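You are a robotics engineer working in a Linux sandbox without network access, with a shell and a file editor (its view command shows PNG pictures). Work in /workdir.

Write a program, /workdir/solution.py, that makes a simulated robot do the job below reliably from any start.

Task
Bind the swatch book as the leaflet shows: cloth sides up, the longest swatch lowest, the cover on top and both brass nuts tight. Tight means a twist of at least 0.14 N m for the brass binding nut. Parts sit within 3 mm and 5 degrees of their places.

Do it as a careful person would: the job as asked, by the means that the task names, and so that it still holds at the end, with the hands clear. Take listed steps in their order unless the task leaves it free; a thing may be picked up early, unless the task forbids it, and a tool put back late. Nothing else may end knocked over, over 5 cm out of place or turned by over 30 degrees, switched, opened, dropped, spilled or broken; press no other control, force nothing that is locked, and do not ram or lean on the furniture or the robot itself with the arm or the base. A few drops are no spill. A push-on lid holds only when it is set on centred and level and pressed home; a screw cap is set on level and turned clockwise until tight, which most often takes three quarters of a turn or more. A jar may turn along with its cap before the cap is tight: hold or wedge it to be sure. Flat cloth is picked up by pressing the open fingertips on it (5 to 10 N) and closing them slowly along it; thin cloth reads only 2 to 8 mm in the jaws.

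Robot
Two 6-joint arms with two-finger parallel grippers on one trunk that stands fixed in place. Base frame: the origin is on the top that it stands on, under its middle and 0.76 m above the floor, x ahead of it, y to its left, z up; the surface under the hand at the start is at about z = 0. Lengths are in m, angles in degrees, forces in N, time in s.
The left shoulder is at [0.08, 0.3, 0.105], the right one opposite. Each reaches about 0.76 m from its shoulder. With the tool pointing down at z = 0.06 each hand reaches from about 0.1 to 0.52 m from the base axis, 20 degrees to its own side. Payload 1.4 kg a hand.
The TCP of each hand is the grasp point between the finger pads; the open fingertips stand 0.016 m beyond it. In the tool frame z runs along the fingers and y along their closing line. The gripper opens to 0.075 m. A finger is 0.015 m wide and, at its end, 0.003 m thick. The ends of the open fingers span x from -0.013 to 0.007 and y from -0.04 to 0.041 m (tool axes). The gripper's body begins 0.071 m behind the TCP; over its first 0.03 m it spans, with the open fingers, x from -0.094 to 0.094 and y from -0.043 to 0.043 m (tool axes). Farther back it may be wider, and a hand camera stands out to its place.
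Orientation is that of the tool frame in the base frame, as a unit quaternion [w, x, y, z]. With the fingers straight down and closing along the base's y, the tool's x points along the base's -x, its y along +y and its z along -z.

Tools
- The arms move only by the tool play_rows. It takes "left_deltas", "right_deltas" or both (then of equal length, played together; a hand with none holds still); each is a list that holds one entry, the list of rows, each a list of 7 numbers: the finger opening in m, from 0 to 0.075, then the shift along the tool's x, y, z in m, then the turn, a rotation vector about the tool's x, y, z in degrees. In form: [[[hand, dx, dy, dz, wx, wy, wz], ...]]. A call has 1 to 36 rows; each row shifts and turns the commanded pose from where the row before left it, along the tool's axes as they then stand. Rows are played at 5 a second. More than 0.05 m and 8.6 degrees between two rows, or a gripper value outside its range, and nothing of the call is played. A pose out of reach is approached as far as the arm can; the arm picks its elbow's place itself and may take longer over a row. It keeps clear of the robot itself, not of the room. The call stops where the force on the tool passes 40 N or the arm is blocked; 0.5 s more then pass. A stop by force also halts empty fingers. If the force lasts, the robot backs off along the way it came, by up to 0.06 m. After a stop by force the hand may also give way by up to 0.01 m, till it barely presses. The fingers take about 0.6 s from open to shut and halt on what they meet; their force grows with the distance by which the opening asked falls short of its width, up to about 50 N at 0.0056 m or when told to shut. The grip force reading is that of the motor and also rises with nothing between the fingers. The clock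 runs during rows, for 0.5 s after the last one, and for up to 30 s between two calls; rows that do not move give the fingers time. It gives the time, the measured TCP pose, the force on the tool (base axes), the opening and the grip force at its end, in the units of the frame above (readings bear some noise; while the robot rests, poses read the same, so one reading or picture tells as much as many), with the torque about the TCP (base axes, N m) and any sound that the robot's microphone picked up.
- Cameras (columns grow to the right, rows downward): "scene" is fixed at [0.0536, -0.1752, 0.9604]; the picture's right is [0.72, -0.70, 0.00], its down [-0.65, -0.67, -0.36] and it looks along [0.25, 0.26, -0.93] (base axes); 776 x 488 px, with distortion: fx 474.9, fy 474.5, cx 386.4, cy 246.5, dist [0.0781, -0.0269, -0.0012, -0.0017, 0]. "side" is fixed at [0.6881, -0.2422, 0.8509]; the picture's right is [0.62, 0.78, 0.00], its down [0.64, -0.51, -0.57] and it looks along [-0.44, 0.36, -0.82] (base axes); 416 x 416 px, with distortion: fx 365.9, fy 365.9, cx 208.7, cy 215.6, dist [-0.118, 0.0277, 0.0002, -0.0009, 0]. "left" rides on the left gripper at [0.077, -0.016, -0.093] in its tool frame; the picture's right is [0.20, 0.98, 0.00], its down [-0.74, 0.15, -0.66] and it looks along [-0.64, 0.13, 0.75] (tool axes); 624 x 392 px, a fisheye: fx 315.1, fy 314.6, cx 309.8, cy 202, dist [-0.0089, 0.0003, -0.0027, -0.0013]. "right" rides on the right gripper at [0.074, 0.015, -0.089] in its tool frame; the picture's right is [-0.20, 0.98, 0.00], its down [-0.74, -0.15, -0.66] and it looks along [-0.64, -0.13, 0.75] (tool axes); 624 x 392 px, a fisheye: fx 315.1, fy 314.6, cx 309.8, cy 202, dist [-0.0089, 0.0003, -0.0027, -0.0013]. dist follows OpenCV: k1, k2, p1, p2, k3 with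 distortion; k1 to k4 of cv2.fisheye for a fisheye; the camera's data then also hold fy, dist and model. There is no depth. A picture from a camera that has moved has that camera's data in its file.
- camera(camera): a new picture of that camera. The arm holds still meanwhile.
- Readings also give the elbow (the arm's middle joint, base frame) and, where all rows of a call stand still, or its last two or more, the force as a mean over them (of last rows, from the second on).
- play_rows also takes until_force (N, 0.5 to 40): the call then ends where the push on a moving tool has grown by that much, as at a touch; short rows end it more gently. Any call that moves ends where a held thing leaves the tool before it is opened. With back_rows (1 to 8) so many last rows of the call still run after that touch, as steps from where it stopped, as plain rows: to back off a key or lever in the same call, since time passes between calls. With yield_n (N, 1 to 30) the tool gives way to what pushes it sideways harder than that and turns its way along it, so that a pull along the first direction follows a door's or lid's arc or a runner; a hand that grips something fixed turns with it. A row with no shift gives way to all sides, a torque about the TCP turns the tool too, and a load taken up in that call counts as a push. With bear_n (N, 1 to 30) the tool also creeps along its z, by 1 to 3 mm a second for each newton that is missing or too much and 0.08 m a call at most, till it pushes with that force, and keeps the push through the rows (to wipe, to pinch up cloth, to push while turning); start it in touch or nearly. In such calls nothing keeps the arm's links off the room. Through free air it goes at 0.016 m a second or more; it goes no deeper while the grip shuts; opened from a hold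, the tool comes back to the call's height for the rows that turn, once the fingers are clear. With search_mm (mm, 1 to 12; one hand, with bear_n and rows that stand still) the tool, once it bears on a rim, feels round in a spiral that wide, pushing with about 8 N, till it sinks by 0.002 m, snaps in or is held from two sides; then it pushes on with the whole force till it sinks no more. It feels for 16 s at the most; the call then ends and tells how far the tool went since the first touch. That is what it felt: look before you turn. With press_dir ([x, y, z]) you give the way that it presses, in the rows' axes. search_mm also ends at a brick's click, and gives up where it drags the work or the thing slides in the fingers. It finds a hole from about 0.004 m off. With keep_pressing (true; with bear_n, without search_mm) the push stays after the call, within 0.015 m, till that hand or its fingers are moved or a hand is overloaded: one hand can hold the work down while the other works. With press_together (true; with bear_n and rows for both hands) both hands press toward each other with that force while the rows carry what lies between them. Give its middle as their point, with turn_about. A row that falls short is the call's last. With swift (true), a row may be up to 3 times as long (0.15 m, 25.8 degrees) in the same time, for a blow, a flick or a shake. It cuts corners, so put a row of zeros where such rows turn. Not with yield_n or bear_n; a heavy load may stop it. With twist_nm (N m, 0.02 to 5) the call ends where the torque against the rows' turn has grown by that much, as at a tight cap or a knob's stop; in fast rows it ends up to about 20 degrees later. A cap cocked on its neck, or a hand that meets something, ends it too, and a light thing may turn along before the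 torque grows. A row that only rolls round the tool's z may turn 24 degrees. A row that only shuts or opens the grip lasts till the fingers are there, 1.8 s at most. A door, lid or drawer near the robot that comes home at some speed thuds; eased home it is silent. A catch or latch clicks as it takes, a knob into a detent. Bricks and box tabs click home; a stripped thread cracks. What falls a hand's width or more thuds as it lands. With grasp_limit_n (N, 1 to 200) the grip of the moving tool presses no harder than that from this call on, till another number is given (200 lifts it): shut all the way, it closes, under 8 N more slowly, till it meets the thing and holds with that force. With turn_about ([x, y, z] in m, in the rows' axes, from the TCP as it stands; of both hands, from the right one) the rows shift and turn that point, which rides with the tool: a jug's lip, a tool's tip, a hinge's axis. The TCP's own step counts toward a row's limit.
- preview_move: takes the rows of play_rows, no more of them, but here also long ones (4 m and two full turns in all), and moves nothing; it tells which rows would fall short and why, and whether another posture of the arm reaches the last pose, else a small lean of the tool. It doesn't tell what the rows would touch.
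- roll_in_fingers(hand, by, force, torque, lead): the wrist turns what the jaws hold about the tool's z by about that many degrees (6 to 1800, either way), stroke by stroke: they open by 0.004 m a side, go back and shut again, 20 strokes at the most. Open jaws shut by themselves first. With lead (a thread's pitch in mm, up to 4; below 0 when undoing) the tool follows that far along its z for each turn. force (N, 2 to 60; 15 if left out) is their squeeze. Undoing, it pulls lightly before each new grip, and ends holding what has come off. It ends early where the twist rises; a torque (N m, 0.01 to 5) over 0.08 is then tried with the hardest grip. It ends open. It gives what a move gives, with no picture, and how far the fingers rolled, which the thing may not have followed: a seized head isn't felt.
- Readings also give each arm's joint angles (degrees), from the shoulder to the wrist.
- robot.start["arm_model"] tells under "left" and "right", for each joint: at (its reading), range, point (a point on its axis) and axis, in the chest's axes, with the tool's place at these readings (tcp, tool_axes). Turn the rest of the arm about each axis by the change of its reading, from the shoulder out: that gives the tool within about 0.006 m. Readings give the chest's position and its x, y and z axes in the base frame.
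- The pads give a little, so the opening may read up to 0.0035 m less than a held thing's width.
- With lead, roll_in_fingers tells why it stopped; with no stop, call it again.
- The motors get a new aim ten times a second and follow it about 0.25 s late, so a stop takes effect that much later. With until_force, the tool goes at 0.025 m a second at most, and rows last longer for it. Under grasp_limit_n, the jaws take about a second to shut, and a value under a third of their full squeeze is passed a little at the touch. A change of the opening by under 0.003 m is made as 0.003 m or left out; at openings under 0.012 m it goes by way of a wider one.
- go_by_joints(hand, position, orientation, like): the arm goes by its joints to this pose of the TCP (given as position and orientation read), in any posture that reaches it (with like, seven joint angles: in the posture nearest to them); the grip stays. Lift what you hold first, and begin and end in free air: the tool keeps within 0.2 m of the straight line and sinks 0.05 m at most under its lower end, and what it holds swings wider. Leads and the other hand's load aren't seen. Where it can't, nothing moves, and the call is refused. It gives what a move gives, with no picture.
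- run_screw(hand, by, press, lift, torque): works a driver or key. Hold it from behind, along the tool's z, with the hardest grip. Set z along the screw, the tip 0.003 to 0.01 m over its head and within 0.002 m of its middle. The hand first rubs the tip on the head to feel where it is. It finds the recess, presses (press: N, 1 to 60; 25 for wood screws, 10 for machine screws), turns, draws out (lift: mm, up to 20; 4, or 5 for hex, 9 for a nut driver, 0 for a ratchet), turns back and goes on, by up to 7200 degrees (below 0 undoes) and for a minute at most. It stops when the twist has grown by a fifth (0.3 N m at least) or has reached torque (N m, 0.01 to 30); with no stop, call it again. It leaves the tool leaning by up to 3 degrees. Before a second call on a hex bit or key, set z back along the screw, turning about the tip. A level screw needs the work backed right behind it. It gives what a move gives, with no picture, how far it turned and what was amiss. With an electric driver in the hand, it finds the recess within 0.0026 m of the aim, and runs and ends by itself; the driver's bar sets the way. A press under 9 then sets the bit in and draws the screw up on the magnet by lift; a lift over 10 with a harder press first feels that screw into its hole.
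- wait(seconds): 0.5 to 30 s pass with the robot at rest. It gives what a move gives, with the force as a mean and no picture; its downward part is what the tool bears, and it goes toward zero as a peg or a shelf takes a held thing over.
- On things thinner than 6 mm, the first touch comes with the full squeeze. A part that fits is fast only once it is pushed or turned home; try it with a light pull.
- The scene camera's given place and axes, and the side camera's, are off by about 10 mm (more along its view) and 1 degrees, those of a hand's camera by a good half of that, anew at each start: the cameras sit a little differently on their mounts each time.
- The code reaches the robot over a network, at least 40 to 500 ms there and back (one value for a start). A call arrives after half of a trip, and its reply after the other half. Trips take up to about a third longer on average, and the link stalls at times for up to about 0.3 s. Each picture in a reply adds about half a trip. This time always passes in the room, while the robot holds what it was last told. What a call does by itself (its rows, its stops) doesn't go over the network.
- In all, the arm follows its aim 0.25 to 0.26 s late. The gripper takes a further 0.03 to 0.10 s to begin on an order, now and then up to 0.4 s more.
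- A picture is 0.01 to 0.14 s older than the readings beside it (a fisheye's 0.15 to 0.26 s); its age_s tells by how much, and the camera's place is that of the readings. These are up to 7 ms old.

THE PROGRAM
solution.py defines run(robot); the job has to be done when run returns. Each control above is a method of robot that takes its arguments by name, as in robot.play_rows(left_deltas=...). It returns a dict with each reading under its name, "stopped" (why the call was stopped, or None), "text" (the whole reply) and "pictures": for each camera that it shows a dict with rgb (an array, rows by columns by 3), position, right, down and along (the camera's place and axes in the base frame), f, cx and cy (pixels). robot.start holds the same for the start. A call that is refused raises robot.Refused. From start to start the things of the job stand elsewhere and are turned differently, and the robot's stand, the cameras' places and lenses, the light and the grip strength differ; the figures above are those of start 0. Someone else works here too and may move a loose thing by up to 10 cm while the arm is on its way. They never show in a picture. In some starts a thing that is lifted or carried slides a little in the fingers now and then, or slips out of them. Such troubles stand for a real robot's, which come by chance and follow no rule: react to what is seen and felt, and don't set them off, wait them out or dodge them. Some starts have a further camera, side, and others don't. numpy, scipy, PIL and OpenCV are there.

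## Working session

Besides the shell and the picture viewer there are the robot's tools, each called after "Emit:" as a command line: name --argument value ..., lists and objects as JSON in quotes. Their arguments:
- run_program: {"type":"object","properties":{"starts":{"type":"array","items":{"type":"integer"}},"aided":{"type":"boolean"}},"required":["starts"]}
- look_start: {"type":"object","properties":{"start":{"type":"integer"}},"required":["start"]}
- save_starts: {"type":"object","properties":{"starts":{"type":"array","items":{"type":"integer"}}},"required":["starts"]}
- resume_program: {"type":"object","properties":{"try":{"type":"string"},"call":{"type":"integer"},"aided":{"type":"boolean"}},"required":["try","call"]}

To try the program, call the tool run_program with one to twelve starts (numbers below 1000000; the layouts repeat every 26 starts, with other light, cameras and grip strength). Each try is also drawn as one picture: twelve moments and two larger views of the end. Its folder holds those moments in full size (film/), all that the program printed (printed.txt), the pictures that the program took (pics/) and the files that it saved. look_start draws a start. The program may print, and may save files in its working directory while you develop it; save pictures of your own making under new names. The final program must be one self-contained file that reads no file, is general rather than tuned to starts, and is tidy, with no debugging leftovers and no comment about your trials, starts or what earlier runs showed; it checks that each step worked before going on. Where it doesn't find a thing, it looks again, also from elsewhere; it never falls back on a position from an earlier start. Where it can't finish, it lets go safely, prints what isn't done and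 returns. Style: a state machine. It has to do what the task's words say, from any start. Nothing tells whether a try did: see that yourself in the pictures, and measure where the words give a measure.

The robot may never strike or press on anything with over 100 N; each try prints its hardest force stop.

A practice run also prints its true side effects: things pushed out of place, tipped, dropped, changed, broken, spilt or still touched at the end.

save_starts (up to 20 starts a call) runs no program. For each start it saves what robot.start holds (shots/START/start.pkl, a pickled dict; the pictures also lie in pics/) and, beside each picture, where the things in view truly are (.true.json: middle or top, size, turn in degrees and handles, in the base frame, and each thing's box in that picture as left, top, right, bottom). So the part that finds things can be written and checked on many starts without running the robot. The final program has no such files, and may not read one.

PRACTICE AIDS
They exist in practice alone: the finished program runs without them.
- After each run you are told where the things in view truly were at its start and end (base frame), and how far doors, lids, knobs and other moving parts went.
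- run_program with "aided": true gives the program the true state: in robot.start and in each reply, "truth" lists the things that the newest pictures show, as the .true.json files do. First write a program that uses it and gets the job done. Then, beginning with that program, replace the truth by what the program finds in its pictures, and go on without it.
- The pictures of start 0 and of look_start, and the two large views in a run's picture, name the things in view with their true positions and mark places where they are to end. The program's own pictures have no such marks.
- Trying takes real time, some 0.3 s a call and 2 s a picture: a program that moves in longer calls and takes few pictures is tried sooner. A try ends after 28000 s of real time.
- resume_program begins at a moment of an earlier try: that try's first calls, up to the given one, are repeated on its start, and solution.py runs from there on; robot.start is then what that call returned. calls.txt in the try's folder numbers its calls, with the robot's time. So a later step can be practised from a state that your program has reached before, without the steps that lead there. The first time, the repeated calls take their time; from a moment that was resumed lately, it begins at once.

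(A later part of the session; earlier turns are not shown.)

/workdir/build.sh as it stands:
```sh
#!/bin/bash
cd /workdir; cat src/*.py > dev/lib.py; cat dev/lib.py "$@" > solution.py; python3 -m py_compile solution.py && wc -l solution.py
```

```bash
cd /workdir; cat src/d_arm.py
```

```text
# --------------------------------------------------------------------------------------------
# An arm: kinematics, calibration from what its camera sees, and motion
# --------------------------------------------------------------------------------------------

class Setback(Exception):
    """A step did not work as meant."""


def lifted(tool):
    """The pose at travelling height, or above."""
    return shift(z=max(0.0, TRAVEL - tool[2, 3])) @ tool


class Arm:
    JOINTS = [0, 1, 3, 4, 5, 6]
    # Calibration: joint offsets, joint sag per lever, camera mount, the jig's x, y and yaw.
    PRIOR = np.r_[np.zeros(6), 0, -0.03, -0.02, -0.15, -0.25, 0, np.zeros(9)]
    PRIOR_SPREAD = np.r_[0.009, 0.015, 0.015, 0.04, 0.04, 0.04, 1e-6, 0.04, 0.04, 0.1, 0.15, 1e-6,
                         [0.008] * 3, [0.006] * 3, 0.02, 0.02, 0.03]
    FRICTION = 0.2 * DEG
    AHEAD, FOLDED = np.radians((0, 25, 75, 80, 90, 0)), np.radians((0, -20, 95, 85, 90, 0))
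    PLAY = spread(0.12 * DEG, 0.12 * DEG, 0.6 * MM, 0.4 * MM)

    def __init__(self, robot, side):
        self.robot, self.side = robot, side
        start = robot.start
        model = start["arm_model"][side]
        chest = pose(np.array(start["chest axes"]).T, start["chest position"])
        self.home = np.radians(model["at"])[self.JOINTS]
        self.limits = np.radians(model["range"])[self.JOINTS]
        self.points = carry(chest, np.array(model["point"])[self.JOINTS])
        axes = np.array(model["axis"])[self.JOINTS] @ chest[:3, :3].T
        self.axes = axes / np.linalg.norm(axes, axis=1, keepdims=True)
        self.home_tool = chest @ pose(Rotation.from_matrix(np.array(model["tool_axes"]).T).as_matrix(), model["tcp"])
        self.parked = self.FOLDED + (60 * DEG * np.sign(self.points[0, 1] * self.axes[0, 2]), 0, 0, 0, 0, 0)
        self.take(start)
        self.command = self.read_tool
        self.trim = np.zeros(6)
        self.jaws = self.sent_jaws = WIDE_OPEN
        self.stopped, self.caution, self.load = False, 0.0, None
        self.nominal_mount = inverse(self.read_tool) @ camera_pose(start["pictures"][side])
        self.sightings, self.mount_fits, self.first_jig = [], [], None
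        self.adopt(self.PRIOR)

    # Kinematics

    def chain(self, joints):
        """The tool's pose, and each joint's twist in the base frame."""
        frame, twists = np.eye(4), np.empty((6, 6))
        for index, (point, axis, angle) in enumerate(zip(self.points, self.axes, joints - self.home)):
            (x, y, z), (a, b, c) = frame[:3, :3] @ point + frame[:3, 3], frame[:3, :3] @ axis
            twists[:, index] = a, b, c, y * c - z * b, z * a - x * c, x * b - y * a
            rotation = cv2.Rodrigues(axis * angle)[0]
            frame = frame @ pose(rotation, point - rotation @ point)
        return frame @ self.home_tool, twists

    def levers(self, joints):
        tool, twists = self.chain(joints)
        x, y, _ = carry(tool, (-0.04, 0, -0.12))
        return twists[5] + twists[0] * y - twists[1] * x

    def true_chain(self, joints, levers=None):
        levers = self.levers(joints) if levers is None else levers
        tool, twists = self.chain(joints + self.calibration[:6] + self.calibration[6:12] * levers)
        twists[3:] += self.datum_lever @ twists[:3]
        return self.datum @ tool, twists

    def solve(self, goal, joints, chain=None):
        """Joints near the given ones that put the tool at the goal, and how far they miss it."""
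        joints, scale = joints.copy(), np.repeat([0.2, 1.0], 3)
        for _ in range(25):
            tool, twists = (chain or self.true_chain)(joints)
            error = untwist(inverse(tool) @ goal) * scale
            if np.linalg.norm(error) < 2e-5:
                break
            jacobian = (adjoint(inverse(tool)) @ twists) * scale[:, None]
            step = np.linalg.solve(jacobian.T @ jacobian + 2e-5 * np.eye(6), jacobian.T @ error)
            joints += step * min(1.0, 0.4 / (np.abs(step).max() + 1e-9))
        return joints, np.linalg.norm(error)

    def solve_bent(self, goal, joints, least):
        """Joints for the goal, drawn toward the arm's base until the elbow is bent at least by this angle."""
        for inward in np.arange(0, 0.1, 2 * MM):
            found = self.solve(shift(*-inward * unit(self.outward(goal))) @ goal, joints)[0]
            if found[2] >= least:
                break
        return found

    def outward(self, frame):
        """The level way from the arm's base to a frame."""
        return (frame[:3, 3] - self.points[0]) * (1, 1, 0)

    def overreach(self, tool):
        """How far hand and wrist stand out past the leaflet, which leans back, or what stands upright to its right."""
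        x, y, z = np.vstack([carry(tool, HAND), carry(tool, WRIST) + WRIST_BULGE * unit(self.outward(tool))]).T
        lean = 0 if self.first_jig is None else np.interp(self.jig[1, 3] - y, LEAFLET_END, (LEAFLET_LEAN, 0))
        return max(0.0, *(x + self.caution - LEAFLET_FOOT - lean * z))

    def intrusion(self, tool):
        """How far the load in the shut fingers reaches into the room round the arm's own shoulder."""
        if self.jaws or self.load is None:
            return 0.0
        return max(0.0, SHOULDER_ROOM - np.hypot(*(carry(tool, self.load) - self.points[0])[:, :2].T).min())

    def rough_posture(self, goal):
        bearing = np.arctan2(*self.outward(goal @ shift(-0.044, 0, -0.185))[1::-1])
        roll = wrapped(yaw_of(goal) - bearing - np.pi)
        return np.r_[bearing * np.sign(self.axes[0, 2]), np.radians([25, 80, 70, 90]), roll * np.sign(self.axes[5, 2])]

    def posture(self, goal):
        """The elbow-up joints for a tool pose, and the angle by which they keep off their limits."""
        joints, miss = self.solve(goal, self.rough_posture(goal))
        room = np.minimum(joints - self.limits[:, 0], self.limits[:, 1] - joints) - (0, 0, 26 * DEG, 0, 0, 0)
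        return joints, room.min() if miss < 0.5 * MM else -np.inf

    def reaches(self, *goals, margin=2 * DEG):
        return (all(abs(self.rough_posture(goal)[5]) < self.limits[5, 1] + 15 * DEG for goal in goals)
                and all(self.posture(goal)[1] > margin for goal in goals))

    # Calibration

    @property
    def mount(self):
        return self.nominal_mount @ twist(self.calibration[12:18])

    @property
    def jig(self):
        x, y, yaw = self.calibration[18:]
        return self.first_jig @ flat(x, y, 0, yaw)

    @property
    def jig_sights(self):
        return sum(sighting[-1] is None for sighting in self.sightings)

    @property
    def tool(self):
        return self.true_chain(self.joints)[0]

    def eye_at(self, joints):
        return self.true_chain(joints)[0] @ self.mount

    def learn_mount(self, picture):
        """Find the camera's place on the hand from the fingers in its picture."""
        outline, guess = partial(finger_outline, self.opening), inverse(self.nominal_mount)
        lever = adjoint(self.nominal_mount)
        doubt = lever @ np.diag(self.PRIOR_SPREAD[12:18] ** 2) @ lever.T
        starts = [picture.best_shift(outline, shift(z=depth) @ guess, guess[:2, :3], 11 * MM, MM, picture.lens)
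                  for depth in np.arange(-15, 16, 6) * MM]
        fit = max((picture.fit(outline, guess, doubt, 6, picture.lens, start) for start in starts), key=Fit.count)
        if min(fit.share("one"), fit.share("other")) < 0.6:
            return False
        self.mount_fits.append((untwist(guess @ inverse(fit.in_camera)), lever.T @ fit.information @ lever))
        self.calibrate()
        return True

    def learn(self, picture, fit, height=None):
        """Calibrate with a sight of the jig, or of a thing that lies level at a known height."""
        noise = np.linalg.inv(fit.information + np.linalg.inv(spread(0.5, 0.5, 0.1, 0.1))) + self.PLAY
        if height is not None:
            noise += spread(0.15 * DEG, 1.0, 1.0, 0.3 * MM)
        joints = picture.joints
        self.sightings.append((joints, self.levers(joints), fit.in_camera, np.linalg.inv(noise), height))
        self.calibrate()
        picture.eye = self.eye_at(joints)

    def adopt(self, calibration):
        """Take on a calibration. Its datum: with the arm straight ahead, the TCP is where it is read."""
        self.calibration, levers = calibration, self.levers(self.AHEAD)
        tool, twists = self.chain(self.AHEAD + calibration[:6] + calibration[6:12] * levers)
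        self.datum = shift(*(self.chain(self.AHEAD)[0] - tool)[:3, 3])
        self.datum_lever = adjoint(self.datum)[3:, :3]
        moves = -(adjoint(shift(*-tool[:3, 3])) @ twists)[3:]
        self.datum_moves = np.hstack([moves, moves * levers])

    def calibrate(self):
        for _ in range(3):
            normal = np.diag(self.PRIOR_SPREAD ** -2)
            gradient = normal @ (self.calibration - self.PRIOR)
            for value, information in self.mount_fits:
                normal[12:18, 12:18] += information
                gradient[12:18] += information @ (self.calibration[12:18] - value)
            for joints, levers, in_camera, information, height in self.sightings:
                tool, twists = self.true_chain(joints, levers)
                seen = tool @ self.mount @ in_camera
                error = untwist(inverse(self.jig if height is None else levelled(seen, height)) @ seen)
                moves = np.hstack([twists, twists * levers])
                moves[3:] += self.datum_moves
                jig_moves = -np.eye(6)[:, [3, 4, 2]] * (height is None)
                jacobian = np.hstack([adjoint(inverse(seen)) @ moves, adjoint(inverse(in_camera)), jig_moves])
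                weight = information / max(1.0, np.sqrt(error @ information @ error / 12))
                normal += jacobian.T @ weight @ jacobian
                gradient += jacobian.T @ weight @ error
            self.adopt(self.calibration - np.linalg.solve(normal, gradient))

    # Readings

    def take(self, reply):
        side = self.side
        w, x, y, z = reply[f"{side}_orientation"]
        self.read_tool = pose(Rotation.from_quat([x, y, z, w]).as_matrix(), reply[f"{side}_position"])
        rough = np.radians(reply[f"{side}_joint angles"])[self.JOINTS]
        self.joints = self.solve(self.read_tool, rough, self.chain)[0]
        self.opening = reply[f"{side}_opening"]
        self.force = np.array(reply.get(f"{side}_mean force", reply[f"{side}_wrist_force"]))
        self.reply = reply

    def picture_from(self, data):
        """A picture of the hand's camera, with the hand itself masked out."""
        picture = Picture(data, self.eye_at(self.joints))
        picture.joints = self.joints
        camera = inverse(self.mount)
        bodies = [box_edges((-0.09, 0.012), (-0.07, 0.07), (-0.1, -0.066))]
        corner = FINGER_EDGES + (0, self.opening / 2, 0)
        base = np.vstack([(6 * MM, self.opening / 2, -0.056), corner[5] + [(0, 2 * MM, -9 * MM), (-0.05, 0, -0.02)]])
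        for part in (corner[[0, 1, 2, 3, 4]], np.vstack([corner[[1, 2, 4, 5]], base])):
            bodies += [part, part * (1, -1, 1)]
        picture.clear = picture.without(*(carry(camera, body) for body in bodies))
        return picture

    def look(self):
        return self.picture_from(self.robot.camera(camera=self.side)["pictures"][self.side])

    # Motion

    def row(self, start, end):
        step = untwist(inverse(start) @ end)
        return [float(value) for value in (self.jaws, *step[3:], *np.degrees(step[:3]))]

    def play(self, poses, hold, **options):
        """Set the jaws, then lead the command through these poses (as read); tell whether it got to the last."""
        frames = [self.command] * (1 if self.jaws == self.sent_jaws else 2)
        most = 20 * DEG if options.get("swift") else 8.4 * DEG
        for goal in poses:
            last, step = frames[-1], untwist(inverse(frames[-1]) @ goal)
            count = max(1, int(np.ceil(max(np.linalg.norm(step[:3]) / most, np.linalg.norm(step[3:]) / 0.045))))
            frames += [blend(last, goal, (index + 1) / count) for index in range(count)]
        frames += frames[-1:] * hold
        return all(self.play_rows(frames[first:first + 37], **options) for first in range(0, len(frames) - 1, 36))

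    def play_rows(self, frames, **options):
        rows = [self.row(start, end) for start, end in zip(frames, frames[1:])]
        self.take(self.robot.play_rows(**{f"{self.side}_deltas": [rows]}, **options))
        self.command, self.sent_jaws = frames[-1], self.jaws
        self.stopped = bool(self.reply["stopped"] or "out of reach" in self.reply["text"])
        self.caution += 8 * MM * ("leant on" in self.reply["text"])
        lag = untwist(inverse(self.command) @ self.read_tool)
        lags = np.linalg.norm(lag[3:]) > 0.025 or np.linalg.norm(lag[:3]) > 6 * DEG
        at_ease = self.tool[2, 3] > TRAVEL - 8 * MM and self.joints[2] > 60 * DEG
        if self.stopped or (lags and at_ease):
            self.resync()
        return not (self.stopped or lags)

    def resync(self):
        """Infer the command from where the arm rests."""
        self.command = self.chain(self.joints + self.trim)[0]

    def follow(self, path, hold=1, **options):
        """Move along a path of joints, leading each by what its friction would make it trail."""
        poses = []
        for last, goal in zip([self.joints] + path, path):
            lead = self.trim + self.FRICTION * np.clip((goal - last) / (0.1 * DEG), -1, 1)
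            for joints in self.paced(last, goal):
                poses.append(self.chain(np.clip(joints + lead, *(self.limits + (DEG, -DEG)).T))[0])
        return self.play(poses, hold, **options)

    def paced(self, last, goal):
        """A step of the joints in as many pieces as it needs, for a nearly straight arm sways if it bends fast."""
        pace = np.interp(min(last[2], goal[2]) / DEG, (25, 60, 70), (0.8, 7, 10)) * DEG
        return np.linspace(last, goal, int(abs(goal[2] - last[2]) / pace) + 2)[1:]

    def retrim(self, joints):
        self.trim = np.clip(self.trim + 0.4 * (joints - self.joints), -1.5 * DEG, 1.5 * DEG)

    def straight(self, *goals, step=0.02, angle=8.01 * DEG):
        """The path of joints for straight lines through true tool poses."""
        path, last = [self.joints], self.tool
        for goal in goals:
            way = untwist(inverse(last) @ goal)
            count = max(1, int(np.ceil(max(np.linalg.norm(way[:3]) / angle, np.linalg.norm(way[3:]) / step))))
            for index in range(count):
                path.append(self.solve_bent(blend(last, goal, (index + 1) / count), path[-1], 35 * DEG))
            last = goal
        return path[1:]

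    def curve(self, first, final):
        """The path of joints round the arm's base, arching over the book and clear of shoulder and leaflet."""
        ends = start, goal = self.true_chain(first)[0], self.true_chain(final)[0]
        steps = max(np.abs(final - first).max() / (6.5 * DEG), np.linalg.norm((goal - start)[:3, 3]) / 0.028) + 1

        def excess(measure):
            return max(0.0, measure(frame) - np.interp(share, (0, 1), [measure(end) for end in ends]))

        path = []
        for share in np.linspace(0, 1, int(steps) + 2)[1:]:
            share -= 0.3 * np.sin(2 * np.pi * share) / (2 * np.pi)
            joints = first + share * (final - first)
            frame = self.true_chain(joints)[0]
            arch = min(TRAVEL + 0.01, *(end[2, 3] + 0.6 * apart(end, frame) for end in ends))
            frame[2, 3] = max(frame[2, 3], arch, start[2, 3] + share * (goal[2, 3] - start[2, 3]))
            while (push := excess(self.intrusion)) > MM:
                frame = shift(*push * unit(self.outward(frame))) @ frame
            frame[0, 3] = min(frame[0, 3], max(start[0, 3], goal[0, 3], LEAFLET_FOOT - 0.08))
            frame[0, 3] -= excess(self.overreach)
            path.append(self.solve_bent(frame, joints, min(joints[2] - DEG, 40 * DEG)))
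        return path

    def route(self, *postures):
        """The path of joints through free air to these postures; a low hand rises first, a parked one turns in."""
        path = [self.joints]
        if self.tool[2, 3] < TRAVEL - 0.015:
            path += self.straight(lifted(self.tool))
        for posture in (self.FOLDED,) * self.is_parked + postures:
            path += self.curve(path[-1], posture)
        return path[1:]

    def sketch(self, *postures, short_rows=0):
        """The route to these postures as rows for a preview: up to nine long ones, then the short last ones."""
        path = self.route(*postures)
        split = max(0, len(path) - short_rows)
        path = path[:split][::-(split // 9 + 1)][::-1] + path[split:]
        poses = [self.chain(joints + self.trim)[0] for joints in path]
        return [self.row(start, end) for start, end in zip([self.command] + poses, poses)]

    def travel(self, path, hold):
        if not self.follow(path, hold):
            raise Setback(f"the {self.side} arm was stopped: {self.reply['stopped'] or 'it fell short'}")

    def glide(self, *goals, step=0.02, hold=1):
        self.travel(self.straight(*goals, step=step), hold)

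    def swing(self, *postures):
        self.travel(self.route(*postures), 2)
        self.retrim(postures[-1])

    def swing_to(self, goal):
        self.swing(self.posture(goal)[0])

    def look_from(self, posture):
        """A picture from this posture, or from as near to it as the arm gets."""
        with suppress(Setback):
            self.swing(posture)
        return self.look()

    def rise(self, step=8 * MM):
        """Lift the hand to its travelling height; aslant, toward open ground, if the robot itself is in the way."""
        try:
            self.glide(lifted(self.tool), step=step)
        except Setback:
            if "would meet" not in self.reply["text"]:
                raise
            self.glide(shift(*0.03 * unit((0.25, 0, 0) - self.outward(self.tool))) @ lifted(self.tool), step=step)

    @property
    def is_parked(self):
        return bool(np.abs(self.joints - self.parked).max() < 5 * DEG)

    def park(self):
        if not self.is_parked:
            self.swing(self.FOLDED, self.parked)

    def miss(self, goal):
        return np.linalg.norm(untwist(inverse(self.tool) @ goal) * (0.03, 0.03, 0.03, 1, 1, 0.5))

    def settle(self, goal, tolerance=0.6 * MM, tries=4):
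        """Nudge the tool, in free air, until it rests on the goal."""
        for _ in range(tries):
            if self.miss(goal) < tolerance:
                break
            self.glide(goal)
            self.retrim(self.solve(goal, self.joints)[0])

    def set_jaws(self, opening, **options):
        self.jaws, self.sent_jaws = opening, None
        self.play([], 0, **options)

    def let_go(self, opening):
        strained = self.stopped
        self.set_jaws(opening)
        if strained:
            self.resync()
```

```bash
cd /workdir; sed -n 1,360p src/f_binder.py
```

```text
# --------------------------------------------------------------------------------------------
# The job, as a state machine: each state does one step, checks it and returns the next state
# --------------------------------------------------------------------------------------------

VIEWPOINTS = {"left": np.radians([(68, 8, 67, 85, 90, -25), (55, -10, 85, 85, 90, -40), (20, -20, 95, 85, 90, -70),
                                  (-12, -20, 95, 85, 90, -100), (-40, -15, 90, 85, 90, -110),
                                  (-5, -20, 95, 85, 90, -10), (15, -20, 95, 85, 90, 90)]),
              "right": np.radians([(-55, -10, 85, 85, 90, 40), (-25, -20, 95, 85, 90, -90),
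                                   (-10, -20, 95, 85, 90, 80)])}
VIEWPOINT_CHANGE = np.radians((-8, 5, -5, 0, 0, 7))
NUDGES = np.array([(0, 0), (0, 0), (-2.5, 0), (2.5, 0), (0, -2.5), (0, 2.5), (0, -5), (0, 5)]) * MM
WIGGLE = np.vstack([arc((0, 0, -5.5 * MM), 2.5 * MM, 10)[:, :3], (0, 0, -6.5 * MM)])
MOST_SETBACKS, MOST_STEPS = 8, 150


class Binder:
    def __init__(self, robot):
        self.robot = robot
        self.troubles = Setback, robot.Refused, np.linalg.LinAlgError
        self.arms = {side: Arm(robot, side) for side in ("left", "right")}
        self.arm = self.arms["left"]
        self.todo = [Plate(layer) for layer in range(len(LENGTHS))] + [Nut(post) for post in (0, 1)]
        self.done = []
        self.spots, self.rests, self.failed = [], [], []
        self.posts_sight = self.plan = self.held = self.first_held = self.nut = None
        self.surveys = self.steps = self.setbacks = self.slides = self.presses = self.turns = self.twists = 0
        self.at_book = False

    def run(self):
        state = self.prepare
        while self.todo and self.setbacks <= MOST_SETBACKS and self.steps <= MOST_STEPS:
            self.steps += 1
            try:
                state = state()
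            except self.troubles as trouble:
                print(f"Setback with {self.part.name}: {trouble}")
                self.setbacks += 1
                self.failed += [self.plan] if self.plan else []
                state = self.recover
        self.finish()

    @property
    def part(self):
        return self.todo[0]

    @property
    def layers(self):
        return min(len(self.done), len(LENGTHS))

    def book(self, arm=None):
        """Where the book is, as this arm knows it: it has some play in the jig, so its posts tell best."""
        jig = (arm or self.arm).jig
        if self.posts_sight is None:
            return jig
        seer, joints, tips = self.posts_sight
        return jig @ levelled(inverse(seer.jig) @ seer.eye_at(joints) @ tips, 0)

    # Looking

    def other(self, arm):
        return next(other for other in self.arms.values() if other is not arm)

    def use(self, arm):
        """Make this the working arm, with the other one out of the way."""
        self.other(arm).park()
        self.arm = arm

    def pictures_all_round(self):
        change = VIEWPOINT_CHANGE * (0, 1, -1)[self.surveys % 3]
        self.surveys += 1
        for side, postures in VIEWPOINTS.items():
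            self.use(self.arms[side])
            yield from map(self.arm.look_from, postures + change)
        self.arm.park()
        for camera in {"scene", "side"} & set(self.robot.start["pictures"]):
            yield Picture(self.robot.camera(camera=camera)["pictures"][camera])

    def is_bound(self, spot, eye):
        """Whether a sight is that of the book itself."""
        if spot.length == 0:
            places = [self.book() @ part.seat for part in self.done[len(LENGTHS):]]
        elif spot.distance < NEAR and spot.mismatch(self.part) < 4 * MM:
            return apart(spot.frame, self.book()) < 5 * MM
        elif abs(np.sin(yaw_of(spot.frame) - yaw_of(self.book()))) < 0.2:
            places = [self.book() @ shift(x, 0, stack_top(self.layers)) for x in np.arange(-0.03, 0.13, 0.01)]
        else:
            places = []
        ray = unit((spot.frame - eye)[:3, 3])
        return any(np.linalg.norm(np.cross(ray, (place - eye)[:3, 3])) < 8 * MM + 0.025 * spot.distance
                   and (spot.distance > NEAR or spot.frame[2, 3] < place[2, 3] + 20 * MM) for place in places)

    def notice(self, picture, finders, height=0.012):
        """Note the loose parts in a picture, after a setback also on the book; nearer sights overrule farther ones."""
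        seen, heights = [], [height] + [stack_top(self.layers) + self.part.height] * (self.setbacks > 0)
        for spot in chain(*(find(picture, height) for find, height in product(finders, heights))):
            if spot.frame[0, 3] > LEAFLET_FOOT + 0.035 or self.is_bound(spot, picture.eye):
                continue
            same = [old for old in self.spots if (old.length == 0) == (spot.length == 0)
                    and apart(old.frame, spot.frame) < 0.015 + 0.04 * max(old.distance, spot.distance)]
            if not any(old in seen or (np.isnan(old.length), old.distance) < (np.isnan(spot.length), spot.distance)
                       for old in same):
                self.spots = [old for old in self.spots if old not in same] + [spot]
                seen.append(spot)
        return seen

    def forget(self, frame):
        self.spots = [spot for spot in self.spots
                      if apart(spot.frame, frame) > 0.03 or (spot.length == 0) != (self.part.length == 0)]

    def see_book(self, picture, parts, lenient=False):
        """Calibrate on the jig, then measure the posts of the book that bears these parts; tell whether they show."""
        arm, camera, layers = self.arm, inverse(picture.eye), min(len(parts), len(LENGTHS))
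        hiding = [] if self.held is None else [carry(inverse(arm.mount) @ self.held, self.part.body)]
        bound = [carry(camera @ self.book() @ part.seat, part.body) for part in parts]
        doubt = spread(DEG, DEG, 4 * MM, 3 * MM)
        fit = picture.fit(jig_outline, camera @ arm.jig, doubt, 6, picture.without(*hiding, *bound))
        if fit.share() > 0.65 and fit.count() > 30:
            arm.learn(picture, fit)
        outline = partial(posts_outline, layers, range(len(parts) - layers, len(HOLES)))
        guess, mask = inverse(picture.eye) @ self.book(), picture.without(*hiding, *bound[layers:])
        starts = guess, picture.best_shift(outline, guess, LEVEL, 4 * MM, 0.5 * MM, mask)
        fit = picture.best_fit(outline, guess, spread(0.1 * DEG, DEG, 2 * MM, 0.2 * MM), 3, starts, mask)
        posts = [f"post {post}" for post in self.part.posts]
        least_share, counted = (0.5, max) if lenient else (0.65, min)
        shows = fit.share(*posts) > least_share and counted(map(fit.count, posts)) > 14
        if shows:
            self.posts_sight = arm, picture.joints, fit.in_camera @ shift(z=POST_TOP)
        return shows

    def measure_held(self, picture):
        """Measure how the part lies in the fingers, for it may have slid or swung; tell whether it shows."""
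        arm, part = self.arm, self.part
        mask = picture.clear if isinstance(part, Plate) else picture.lens
        guess, pads = inverse(arm.mount) @ self.held, inverse(self.held) @ PADS
        lever = adjoint(pads)
        doubt = lever @ np.diag(np.square([1.5 * DEG, 20 * DEG, 1.5 * DEG, 15 * MM, 1.5 * MM, 15 * MM])) @ lever.T
        swung = [guess @ pads @ turn(y=swing * DEG) @ inverse(pads) for swing in (0, -7, 7, -15, 15, -25, 25)]
        starts = [picture.best_shift(part.outline, start, pads[:3, [0, 2]].T, 12 * MM, MM, mask) for start in swung]
        fit = max((picture.fit(part.outline, guess, doubt, 4, mask, start) for start in [guess] + starts),
                  key=lambda fit: fit.score * (1 - 0.45 * angle_between(fit.in_camera, guess)))
        if part.shows(fit):
            expected = inverse(arm.mount) @ self.first_held
            slide = np.linalg.norm((fit.in_camera - expected)[:3, 3])
            mostly_down = spread(1, 1, 0.5 * MM + 0.1 * slide, 0.5 * MM + slide)
            self.held = arm.mount @ fit.drawn_to(expected, mostly_down, part.size_doubt)
        return part.shows(fit)

    def see_held(self):
        picture = self.arm.look()
        if not (self.is_holding() and self.measure_held(picture)):
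            raise Setback("it is not in the fingers as it should be")
        return picture

    def see_nut(self, height_doubt):
        """Measure the nut on its post; tell whether it is there."""
        picture, part = self.arm.look(), self.part
        to_go = max(0.0, THREAD_TURNS - self.turns) * THREAD_PITCH
        expected = inverse(picture.eye) @ self.book() @ part.seat @ shift(z=to_go)
        starts = [expected @ shift(z=height) for height in np.arange(-4, 9, 2) * MM]
        starts += [picture.best_shift(part.outline, start, LEVEL, 6 * MM, MM, picture.lens) for start in starts[::2]]
        doubt = spread(DEG, 0.1 * DEG, 2 * MM, 2 * MM)
        fits = [picture.fit(part.outline, start, doubt, 5, picture.lens) for start in starts]
        fit = max(fits, key=attrgetter("score"))
        nut = picture.eye @ fit.drawn_to(expected, spread(1, 1, 1.2 * MM, height_doubt), part.size_doubt)
        self.nut = levelled(nut, nut[2, 3])
        return part.shows(fit) and apart(nut, self.book() @ part.seat) < 8 * MM

    def is_holding(self):
        return self.arm.jaws == 0 and abs(self.arm.opening - self.part.width) < 5 * MM

    # Planning

    def room(self, apart_from=None):
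        """The room between what is known to stand on the bench, save the part at this frame."""
        points = [carry(self.arm.jig @ shift(JIG_MIDDLE), patch((-0.125, 0.125), 0.043)), *self.rests,
                  patch((-0.06, 0.06), 0.06), patch((LEAFLET_FOOT + 0.01, LEAFLET_FOOT + 0.02), 0.6)]
        points += [arm.points[0] + patch((-0.06, 0.04), 0.1) for arm in self.arms.values()]
        points += [spot.footprint() for spot in self.spots
                   if apart_from is None or apart(spot.frame, apart_from) > 10 * MM]
        return Room(np.vstack(points))

    def is_clear(self, arm, *goals):
        """Whether the robot itself, with the other arm parked, lets the hand go to these poses and a little beyond."""
        other, outward = self.other(arm), arm.outward(goals[-1])
        beyond = shift(*4 * MM * unit(outward) * np.sign(np.linalg.norm(outward) - 0.25))
        away = [] if other.is_parked else other.sketch(other.FOLDED, other.parked)
        there = arm.sketch(*(arm.posture(beyond @ goal)[0] for goal in goals), short_rows=18)
        rows = {f"{other.side}_deltas": [away + [[other.jaws] + [0] * 6] * len(there)],
                f"{arm.side}_deltas": [[[arm.jaws] + [0] * 6] * len(away) + there]}
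        return "would meet" not in self.robot.preview_move(**rows)["text"]

    def entry(self, arm, held, margin):
        """Where the part is when it just touches the tips of its posts; None if the arm cannot work there."""
        part = self.part
        seat = self.book(arm) @ part.seat
        off_middle = abs(inverse(held)[0, 3] - part.middle)
        if not arm.jig_sights or tilt_of(held @ DOWNWARD) > 26 * DEG or off_middle > 22 * MM:
            return None
        if isinstance(part, Nut) and len(sweep(arm, seat, inverse(part.turning_grip))) < 20:
            return None
        for yaw in sweep(arm, seat, held)[:-8] if isinstance(part, Nut) else [yaw_of(seat)]:
            entry = flat(*seat[:2, 3], POST_TOP + part.height, yaw)
            stations = levelled(entry, seat[2, 3]), shift(z=0.03) @ entry
            if arm.reaches(*(station @ inverse(held) for station in stations), margin=margin):
                return entry
        return None

    def plans(self, frame, room, kept=None):
        """All ways to take the part from this place, the best first. A cost of 1 is a degree of lean."""
        plans = []
        for (turned, grip, cost), arm in product(self.part.grips(frame, room), self.arms.values()):
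            plan = Plan(arm, turned, grip)
            cost += 2.5 * arm.overreach(plan.tool) / MM + 0.25 * stretch(arm, plan.tool) / MM
            cost += 3 * (arm is not self.arm) + 30 * (kept is not None and not plan.is_like(kept))
            cost += 55 * max(0, sum(map(plan.is_like, self.failed)) - 1)
            plans += [(cost + 0.25 * stretch(arm, arm.jig @ self.part.seat @ grip) / MM, plan),
                      (cost + 50, replace(plan, direct=False))]
        return [plan for _, plan in sorted(plans, key=itemgetter(0))]

    def works(self, plan):
        arm, tool = plan.arm, plan.tool
        stations = view_of(arm, self.part, plan.frame, plan.grip), shift(z=0.035) @ tool, tool, shift(z=0.045) @ tool
        return (arm.reaches(*stations) and not (plan.direct and self.entry(arm, inverse(plan.grip), 4 * DEG) is None)
                and self.is_clear(arm, *stations))

    def free_places(self, room):
        """Where the part could lie on the bench, first with much room, near the jig and in line with it."""
        part, jig, places = self.part, self.arm.jig, []
        middles = np.array(list(product(np.arange(0.12, 0.47, 0.015), np.arange(-0.1, 0.4, 0.02), [0])))
        for yaw in np.arange(-165, 181, 15) * DEG:
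            turned = flat(0, 0, part.height, yaw_of(jig) + yaw) @ shift(-part.middle)
            rooms = np.minimum(room.around(middles[:, None] + carry(turned, part.footprint)), 35 * MM)
            costs = 0.05 * np.linalg.norm(middles - jig[:3, 3], axis=1) + 0.005 * abs(yaw) - rooms
            places += [(costs[index], shift(*middles[index]) @ turned) for index in np.flatnonzero(rooms > 10 * MM)]
        return [place for _, place in sorted(places, key=itemgetter(0))]

    def stopovers(self, arm, held, handy):
        """The free places where this arm can set the part down; from handy ones the next grip can bind it."""
        room = self.room()
        for place in self.free_places(room):
            stations = shift(z=0.08) @ place @ inverse(held), place @ inverse(held)
            if not arm.overreach(stations[1]) and arm.reaches(*stations):
                onward = [plan for plan in self.plans(place, room) if plan.direct][:20]
                if (not handy or any(map(self.works, onward))) and self.is_clear(arm, *stations):
                    yield place

    def plan_for(self, frame, kept=None):
        """The best plan that works; at a pinch, one that only gets the part to another place."""
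        detours = []
        for plan in self.plans(frame, self.room(frame), kept):
            if (plan.direct or not any(map(plan.is_like, detours))) and self.works(plan):
                if plan.direct or next(self.stopovers(plan.arm, inverse(plan.grip), True), None) is not None:
                    return plan
                detours.append(plan)
        if not detours:
            self.forget(frame)
            raise Setback("no arm can take it from where it lies")
        return detours[0]

    # States: getting ready

    def prepare(self):
        for arm in self.arms.values():
            if not arm.learn_mount(arm.picture_from(self.robot.start["pictures"][arm.side])):
                arm.swing(arm.FOLDED)
                arm.learn_mount(arm.look())
        return self.locate_jig

    def locate_jig(self):
        left, right = self.arms.values()
        for picture in chain([Picture(self.robot.start["pictures"]["scene"])], self.pictures_all_round()):
            if fit := find_jig(picture):
                self.calibrate_on_jig(left, levelled(picture.eye @ fit.in_camera, 0))
                if left.jig_sights:
                    self.calibrate_on_jig(right, left.jig)
                    return self.survey
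        raise Setback("the jig is not to be seen")

    def calibrate_on_jig(self, arm, guess):
        """Look at the jig from three sides."""
        self.use(arm)
        if not arm.jig_sights:
            arm.first_jig = guess
        for yaw in (0, 35, -35, 180, 145, 215):
            middle = arm.jig @ flat(JIG_MIDDLE, 0, 0, yaw * DEG) @ DOWNWARD
            views = [lifted(middle @ turn(y=pitch * DEG) @ shift(0.08, 0, -0.11)) for pitch in (0, -12, -24, 12)]
            postures = [arm.posture(view) for view in views if arm.jig_sights < 3 and arm.reaches(view)]
            if postures:
                picture = arm.look_from(max(postures, key=lambda posture: min(posture[1], 8 * DEG))[0])
                if fit := find_jig(picture):
                    arm.learn(picture, fit)

    def survey(self):
        """Look all round: at first for the whole kit, later only for the part that is missing."""
        self.spots = [replace(spot, distance=FAR) for spot in self.spots if self.setbacks <= MOST_SETBACKS / 2]
        from_scratch = not self.spots
        for picture in self.pictures_all_round():
            self.notice(picture, (find_plates, find_nuts))
            found = any(spot.mismatch(self.part) < 6 * MM for spot in self.spots)
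            if found and (not from_scratch or sum(np.isfinite(spot.length) for spot in self.spots) >= len(self.todo)):
                break
        if all(spot.mismatch(self.part) == np.inf for spot in self.spots):
            raise Setback("it is not to be seen")
        return self.choose

    # States: fetching a part

    def doubt(self, spot):
        """How little a sight looks like the part; from afar, the jig's corners can pass for a plate."""
        on_jig = np.all(np.abs(inverse(self.arm.jig @ shift(JIG_MIDDLE)) @ spot.frame)[:2, 3] < (0.11, 0.045))
        return spot.mismatch(self.part) + 0.01 * spot.distance + 8 * MM * (on_jig and spot.distance > NEAR)

    def choose(self):
        spot = min(self.spots, key=self.doubt, default=None)
        if spot is None or spot.mismatch(self.part) == np.inf:
            return self.survey
        height_tells = spot.distance < NEAR or spot.frame[2, 3] > 0.045
        self.plan = self.plan_for(spot.frame if height_tells else levelled(spot.frame, self.part.levels[-1]))
        return self.approach

    def recognise(self, plan):
        """A near picture and a sight of the part in it, from the usual place or else from higher up and aside."""
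        part, arm = self.part, plan.arm
        usual = view_of(arm, part, plan.frame, plan.grip)
        others = [usual @ shift(x, y, -0.03) for x, y in product((0.015, -0.015), (0.025, -0.025))]
        for view in [usual] + sorted(filter(arm.reaches, others), key=arm.overreach)[:1]:
            arm.swing_to(view)
            picture = arm.look()
            self.forget(plan.frame)
            seen = self.notice(picture, [part.find], max(0.012, plan.frame[2, 3] - 0.004))
            if alike := [spot for spot in seen if spot.mismatch(part) < 6 * MM]:
                return picture, min(alike, key=lambda spot: apart(spot.frame, plan.frame))
        raise Setback("it is not where it was seen")

    def approach(self):
        """Look at the part from close by: it may be another one, or have been moved."""
        part, plan = self.part, self.plan
        self.use(plan.arm)
        plan.arm.jaws = part.gap
        picture, spot = self.recognise(plan)
        if apart(spot.frame, plan.frame) > 0.04:
            return self.choose
        spot.frame = self.measure(picture, spot.frame, ROUGHLY)
        if isinstance(part, Nut) and apart(spot.frame, self.book() @ part.seat) < NUT_RADIUS:
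            self.forget(spot.frame)
            self.at_book = True
            raise Setback("it is on its post already")
        self.plan = self.plan_for(spot.frame, plan)
        if not self.plan.is_like(plan):
            return self.approach
        return self.slide_clear if self.is_hemmed_in() and self.slides <= self.setbacks else self.grasp

    def measure(self, picture, frame, doubt):
        """The part's pose from a near picture; one that lies level also calibrates the arm."""
        part, guess = self.part, inverse(picture.eye) @ frame
        starts = guess, picture.best_shift(part.outline, guess, LEVEL, 8 * MM, MM)
        fit = picture.best_fit(part.outline, guess, doubt, 5, starts)
        if not part.shows(fit):
            raise Setback("it is no longer under the hand")
        frame = picture.eye @ fit.in_camera
```

```bash
cd /workdir; sed -n 361,700p src/f_binder.py
```

```text
        level = min(part.levels, key=lambda level: abs(level - frame[2, 3]))
        if self.arm.jig_sights and abs(level - frame[2, 3]) < part.level_doubt and tilt_of(frame) < 7 * DEG:
            if isinstance(part, Plate):
                self.arm.learn(picture, fit, level)
            expected = inverse(picture.eye) @ levelled(frame, level)
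            frame = picture.eye @ fit.drawn_to(expected, spread(1, 1, 1, MM), part.size_doubt)
            if abs(level - frame[2, 3]) < 3 * MM and (isinstance(part, Nut) or tilt_of(frame) < 3 * DEG):
                frame = levelled(frame, (level + frame[2, 3]) / 2)
        return frame

    def is_hemmed_in(self):
        """Whether the part is a plate that lies low, with too little room for a finger beside it."""
        part, plan = self.part, self.plan
        fingers = carry(plan.tool, list(product((-8 * MM, 6 * MM), (-39 * MM, 39 * MM), [FINGERTIP])))
        failures = sum(apart(old.frame, plan.frame) < 0.02 for old in self.failed)
        return (isinstance(part, Plate) and (plan.frame @ shift(part.middle))[2, 3] < REST_TOP + MM
                and self.room(plan.frame).around(fingers) < 5 * MM * (1 + failures))

    def slide_clear(self):
        """Set the fingertips on a hemmed-in plate and draw it to where it has more room."""
        arm, part, plan = self.arm, self.part, self.plan
        self.slides += 1
        top, room = (plan.frame @ shift(part.middle))[2, 3], self.room(plan.frame)
        tool = shift(z=top - 6 * MM - fingertip_height(plan.tool)) @ plan.tool

        def roominess(move):
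            halfway, there = (carry(blend(np.eye(4), move, share) @ plan.frame, part.footprint) for share in (0.5, 1))
            return np.minimum(room.around(np.vstack([halfway, there])[:, None]), 25 * MM).mean()

        moves = [shift(*point[:3]) for way in (0.02, 0.035, 0.05) for point in arc((0, 0, THICKNESS - top), way, 16)]
        moves = (move for move in sorted(moves, key=roominess, reverse=True)
                 if arm.reaches(move @ tool) and self.is_clear(arm, move @ tool))
        if (move := next(moves, None)) is None:
            return self.grasp
        arm.jaws = 20 * MM
        arm.travel(arm.curve(arm.joints, arm.posture(shift(z=0.035) @ tool)[0]), 2)
        arm.glide(tool, move @ tool, step=4 * MM)
        arm.rise()
        self.forget(plan.frame)
        self.spots.append(Spot(part.length, levelled(move @ plan.frame, THICKNESS), 0.2))
        return self.choose

    def grasp(self):
        arm, part, plan = self.arm, self.part, self.plan
        above, close = (arm.posture(shift(z=height) @ plan.tool)[0] for height in (0.035, 0.018))
        arm.travel(arm.curve(arm.joints, above) + [close], 2)
        frame = self.measure(arm.look(), plan.frame, spread(DEG, DEG, 4 * MM, 2 * MM))
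        arm.glide(shift(z=0.012) @ frame @ plan.grip, frame @ plan.grip, step=4 * MM)
        arm.settle(frame @ plan.grip, 1.2 * MM, 2)
        self.forget(frame)
        arm.set_jaws(0.0, grasp_limit_n=part.squeeze)
        if not self.is_holding():
            raise Setback("the fingers did not close on it")
        self.held = self.first_held = centred(inverse(arm.tool) @ frame)
        arm.load = carry(self.held, part.body)
        if isinstance(part, Plate) and frame[2, 3] > REST_TOP:
            self.rests.append(carry(frame @ shift(part.middle), patch((-0.04, 0.04), 0.042)))
        arm.glide(shift(z=0.01) @ arm.tool, lifted(arm.tool), step=0.015)
        return self.line_up if plan.direct else self.set_down

    def set_down(self):
        """Put the part on a free place of the bench, or else back where it lay, to be taken anew."""
        arm, part = self.arm, self.part
        self.at_book = False
        self.measure_held(arm.look())
        held = upright(self.held, 22 * DEG)
        place = next(chain(self.stopovers(arm, held, True), self.stopovers(arm, held, False), [self.plan.frame]))
        arm.swing_to(shift(z=0.075) @ place @ inverse(held))
        self.measure_held(arm.look())
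        self.lower_and_let_go(place, place[2, 3] - part.height)
        arm.rise(0.02)
        self.notice(arm.look(), [part.find])
        if all(spot.mismatch(part) > 6 * MM or apart(spot.frame, place) > 0.03 for spot in self.spots):
            self.spots.append(Spot(part.length, place, 0.2))
        return self.choose

    def lower_and_let_go(self, place, floor):
        """Lower the part onto its place, or as near as the fingertips allow above this height."""
        arm = self.arm
        tool = place @ inverse(upright(self.held, 26 * DEG))
        tool = shift(z=max(0.0, floor - fingertip_height(tool))) @ tool
        arm.glide(blend(tool, arm.tool, 0.25), step=6 * MM, hold=0)
        arm.glide(tool, step=3 * MM)
        arm.set_jaws(self.part.width + 12 * MM)
        self.held = None

    # States: binding it

    def line_up(self):
        """Carry the part to beside its posts, where the camera sees past it, and measure both."""
        arm, part = self.arm, self.part
        picture = self.see_held()
        entry = self.over_posts((0, 0)) @ self.held
        mask = picture.without(carry(inverse(arm.mount) @ self.held, part.body))
        around = np.array([(-5, 0), (5, 0), (0, -5), (0, 5)]) * MM
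        posts = np.array([(HOLES[post] + x, y, POST_TOP - depth)
                          for post, (x, y), depth in product(part.posts, around, (10 * MM, 0))])

        def worth(offset):
            eye = beside(offset) @ arm.mount
            in_view = picture.sample(mask, picture.project(carry(inverse(eye) @ self.book(), posts)), cv2.INTER_NEAREST)
            slant = apart(eye, entry) / (eye[2, 3] - POST_TOP)
            return in_view.mean() - 3 * np.hypot(*offset) - 0.2 * slant

        def beside(offset, height=22 * MM):
            return entry @ shift(*offset, height) @ inverse(self.held)

        def way_in(offset):
            """In line with the way on to the posts, so that the joints' play is the same in both places."""
            return beside(1.3 * offset, 36 * MM), beside(offset, 29 * MM), beside(offset)

        offsets = map(np.array, product(np.arange(-0.075, 0.031, 0.015), np.arange(-0.08, 0.081, 0.01)))
        ways = (way for way in map(way_in, sorted(offsets, key=worth, reverse=True)) if arm.reaches(*way))
        for looks, (first, *rest) in enumerate(islice(ways, 0, 9, 4)):
            arm.swing_to(first)
            self.at_book = True
            arm.glide(*rest, step=8 * MM, hold=2)
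            if self.see_book(self.see_held(), self.done, lenient=looks > 0):
                return self.thread
        raise Setback("its posts are not to be seen")

    def over_posts(self, nudge):
        """The tool's pose at which the part, nudged sideways, just touches the tips of its posts."""
        entry = self.entry(self.arm, self.held, 1.5 * DEG)
        if entry is None:
            raise Setback("it has slid too far in the fingers")
        return entry @ shift(*nudge) @ inverse(self.held)

    def is_threaded(self):
        self.see_held()
        part, frame = self.part, self.arm.tool @ self.held
        bores = carry(frame, [(x, 0, -part.height) for x in part.bores])
        return bores[:, 2].max() < POST_TOP - part.sink and apart(frame, self.book() @ part.seat) < 5 * MM

    def thread(self):
        """Lower the part over the tips of its posts, wiggling it if need be, until they have entered it."""
        arm = self.arm
        for nudge in NUDGES:
            tool = self.over_posts(nudge)
            arm.glide(shift(z=20 * MM) @ tool, shift(z=10 * MM) @ tool, shift(z=4 * MM) @ tool, step=8 * MM)
            self.see_book(self.see_held(), self.done)
            tool = self.over_posts(nudge)
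            arm.settle(shift(z=3 * MM) @ tool)
            for points in ([WIGGLE[-1]], WIGGLE):
                arm.glide(*(shift(*point) @ tool for point in points), step=1.7 * MM, hold=2)
                if self.is_threaded():
                    return self.lay_down if isinstance(self.part, Plate) else self.start_nut
            arm.glide(shift(z=12 * MM) @ arm.tool, step=4 * MM)
        raise Setback("it does not go onto the posts")

    def lay_down(self):
        self.lower_and_let_go(self.book() @ self.part.seat, stack_top(self.layers) + 0.5 * MM)
        return self.inspect

    def view_book(self, grip):
        """Draw the open hand back from the book and take a picture of the part's place."""
        arm, part = self.arm, self.part
        arm.jaws = part.gap
        view = view_of(arm, part, self.book() @ part.seat, grip)
        arm.glide(shift(z=max(0.0, view[2, 3] - arm.tool[2, 3])) @ arm.tool, view, hold=2)
        return arm.look()

    def lies_flat(self, picture):
        """Whether the plate shows at its place, with its cloth ending where it should; a press adds to the proof."""
        part, guess = self.part, inverse(picture.eye) @ self.book() @ self.part.seat
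        starts = [guess] + [picture.best_shift(part.outline, guess @ turn(z=yaw * DEG), LEVEL, 1.5 * MM, 0.5 * MM)
                            for yaw in (0, -1.5, 1.5)]
        fit = picture.best_fit(part.outline, guess, spread(0.3 * DEG, 1.2 * DEG, 0.8 * MM, 0.4 * MM), 3, starts)
        error = inverse(guess) @ fit.in_camera
        rise = np.abs(carry(error, part.body) - part.body)[:, 2].max()
        length = Face(picture, fit.in_camera).cloth_end(19, 24) - SPINE
        return (np.hypot(*error[:2, 3]) < 3 * MM and rise < 2.5 * MM and fit.share("near", "far") > 0.4
                and abs(length - part.length) < (2.6 + 0.7 * self.presses) * MM
                and fit.share("hole 0", "hole 1") > 0.35 - 0.1 * self.presses)

    def inspect(self):
        part = self.part
        picture = self.view_book(self.plan.grip)
        self.see_book(picture, self.done + [part])
        if self.lies_flat(picture):
            return self.tick_off()
        loose = self.notice(picture, [find_plates], stack_top(self.layers) + 5 * MM)
        if self.presses >= 2 or any(spot.mismatch(part) < 6 * MM for spot in loose):
            self.at_book = False
            raise Setback("it is not in its place")
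        return self.press

    def press(self):
        """Push a plate that hangs on the posts down, with a fingertip on either side of them."""
        arm = self.arm
        self.presses += 1
        tool = self.book() @ self.part.seat @ shift(-self.part.middle, 0, 0) @ self.plan.grip
        tool = shift(z=self.part.seat[2, 3] + MM - fingertip_height(tool)) @ tool
        arm.jaws = 32 * MM
        arm.glide(shift(z=POST_TOP - self.part.seat[2, 3] + 15 * MM) @ tool)
        arm.follow(arm.straight(tool, step=4 * MM), until_force=12)
        arm.glide(shift(z=POST_TOP - self.part.seat[2, 3] + 15 * MM) @ tool)
        return self.inspect

    def tick_off(self):
        self.done.append(self.todo.pop(0))
        self.steps = self.setbacks = self.slides = self.presses = self.turns = self.twists = 0
        self.at_book, self.plan, self.failed = False, None, []
        return self.choose

    # States: screwing a nut on

    def turn_nut(self, step, **options):
        """Shut the fingers on the nut and turn it clockwise as far as the wrist goes."""
        arm, held = self.arm, inverse(self.arm.tool) @ self.nut
        held[1, 3] = 0
        yaws = sweep(arm, self.nut, held)
        room = wrapped(yaw_of(self.nut) - yaws.mean()) + np.ptp(yaws) / 2 if len(yaws) else 0
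        if room < 20 * DEG:
            raise Setback("the arm cannot turn it")
        angles = np.linspace(0, room, int(np.ceil(room / step)) + 1)[1:]
        tools = [self.nut @ flat(0, 0, -0.5 * MM - THREAD_PITCH * angle / (2 * np.pi), -angle) @ inverse(held)
                 for angle in angles]
        arm.jaws, roll = 0.0, arm.joints[-1]
        arm.follow(arm.straight(*tools, angle=step + DEG), 1, **options)
        self.turns += abs(arm.joints[-1] - roll) / (2 * np.pi)
        self.nut = arm.tool @ held
        if not self.is_holding():
            raise Setback("the fingers did not close on it")

    def start_nut(self):
        nut, self.held, self.turns = self.arm.tool @ self.held, None, 0
        self.nut = levelled(nut, nut[2, 3])
        self.turn_nut(8 * DEG, grasp_limit_n=30)
        return self.wind_back

    def wind_back(self):
        """Let go of the nut and turn the wrist back round it."""
        arm, part = self.arm, self.part
        if arm.stopped:
            arm.let_go(part.turning_gap)
        nut = levelled(self.nut, max(self.nut[2, 3], part.seat[2, 3]))
        grip, yaws = part.turning_grip, part.stroke(arm, nut)
        first = yaws.mean() + wrapped(yaw_of(arm.tool @ inverse(grip)) - yaws.mean())
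        steps = np.linspace(first, yaws[0], int(abs(yaws[0] - first) / (18 * DEG)) + 2)
        path = arm.straight(*(flat(*nut[:3, 3], yaw) @ grip for yaw in steps), angle=19 * DEG)
        arm.jaws = part.turning_gap
        if not arm.follow(path, 2, swift=True):
            raise Setback("the open fingers were stopped beside it")
        arm.retrim(path[-1])
        if not self.see_nut(1.2 * MM):
            raise Setback("it is not on its post")
        self.nut = flat(*self.nut[:3, 3], yaw_of(arm.tool @ inverse(grip)))
        return self.run_down if self.turns < THREAD_TURNS - 1 else self.tighten

    def run_down(self):
        """A quick stroke, with a grip so light that it slips rather than forces the thread."""
        self.turn_nut(16 * DEG, grasp_limit_n=self.part.light_squeeze, swift=True)
        return self.wind_back

    def tighten(self):
        """Slow strokes with a firm grip, until two in a row have ended because the twist rose enough."""
        arm, part = self.arm, self.part
        if self.turns > 2.5 * THREAD_TURNS:
            self.turns = THREAD_TURNS - 2
            raise Setback("it does not get tight")
        twist_nm = part.ample_twist if self.turns < 1.6 * THREAD_TURNS else part.least_twist
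        self.turn_nut(6 * DEG, grasp_limit_n=part.squeeze, twist_nm=twist_nm)
        self.twists = self.twists + 1 if "torque" in (arm.reply["stopped"] or "") else 0
        return self.check_nut if self.twists >= 2 else self.wind_back

    def check_nut(self):
        """A tight nut must also be down on the cover."""
        arm, part = self.arm, self.part
        arm.let_go(part.turning_gap)
        if not self.see_nut(10 * MM) or self.nut[2, 3] > part.seat[2, 3] + 3.5 * MM:
            raise Setback("it is stiff, but not down on the cover")
        arm.rise()
        return self.tick_off()

    def revisit_nut(self):
        """Look whether the nut has stayed on its post, and if so bring the fingers round it again."""
        arm, part = self.arm, self.part
        grip, yaws = part.turning_grip, part.stroke(arm, self.book() @ part.seat)
        arm.jaws = part.turning_gap
        for yaw in yaws[0], yaws[len(yaws) // 2]:
            arm.swing_to(shift(z=0.04) @ flat(*(self.book() @ part.seat)[:3, 3], yaw) @ grip)
            if self.see_nut(10 * MM):
                tool = flat(*self.nut[:3, 3], yaw) @ grip
                arm.glide(shift(z=0.015) @ tool, tool, step=5 * MM)
                return self.wind_back
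        self.at_book = False
        return self.recover

    # States: ending

    def recover(self):
        """Get the hand free, and find out where the part is now."""
        arm = self.arm
        if self.held is not None and self.is_holding():
            arm.rise()
            return self.set_down
        self.held = None
        arm.let_go(self.part.gap)
        arm.rise()
        if self.arms["right"].first_jig is None:
            return self.locate_jig
        if self.at_book:
            return self.inspect if isinstance(self.part, Plate) else self.revisit_nut
        self.notice(arm.look(), [self.part.find])
        return self.choose

    def finish(self):
        """Put down what the hand still holds, get both hands clear, and tell how far the job is."""
        arm, steps = self.arm, []
        if self.todo:
            steps += [arm.rise, self.set_down] if self.held is not None and self.is_holding() else []
            steps += [partial(arm.let_go, self.part.gap), arm.rise]
        for step in steps + [arm.park, self.other(arm).park]:
            try:
                step()
            except self.troubles as trouble:
                print(f"While clearing the hands: {trouble}")
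        print("Not done: " + ", ".join(part.name for part in self.todo) if self.todo else "The book is bound.")


def run(robot):
    Binder(robot).run()
```

```bash
cd /workdir; cp -r src dev/src_031; ./build.sh; python3 -m pyflakes solution.py 2>&1 | head; python3 -c "import solution; print('ok')"; grep -nE "open\(|pickle|truth|RESUME|/workdir|/tmp" solution.py | head; wc solution.py; md5sum solution.py
```

```text
1783 solution.py
python3.13: No module named pyflakes
ok
 1783 10779 90695 solution.py
e86e4cb8648a60cff9e79e1944a9e567  solution.py
```

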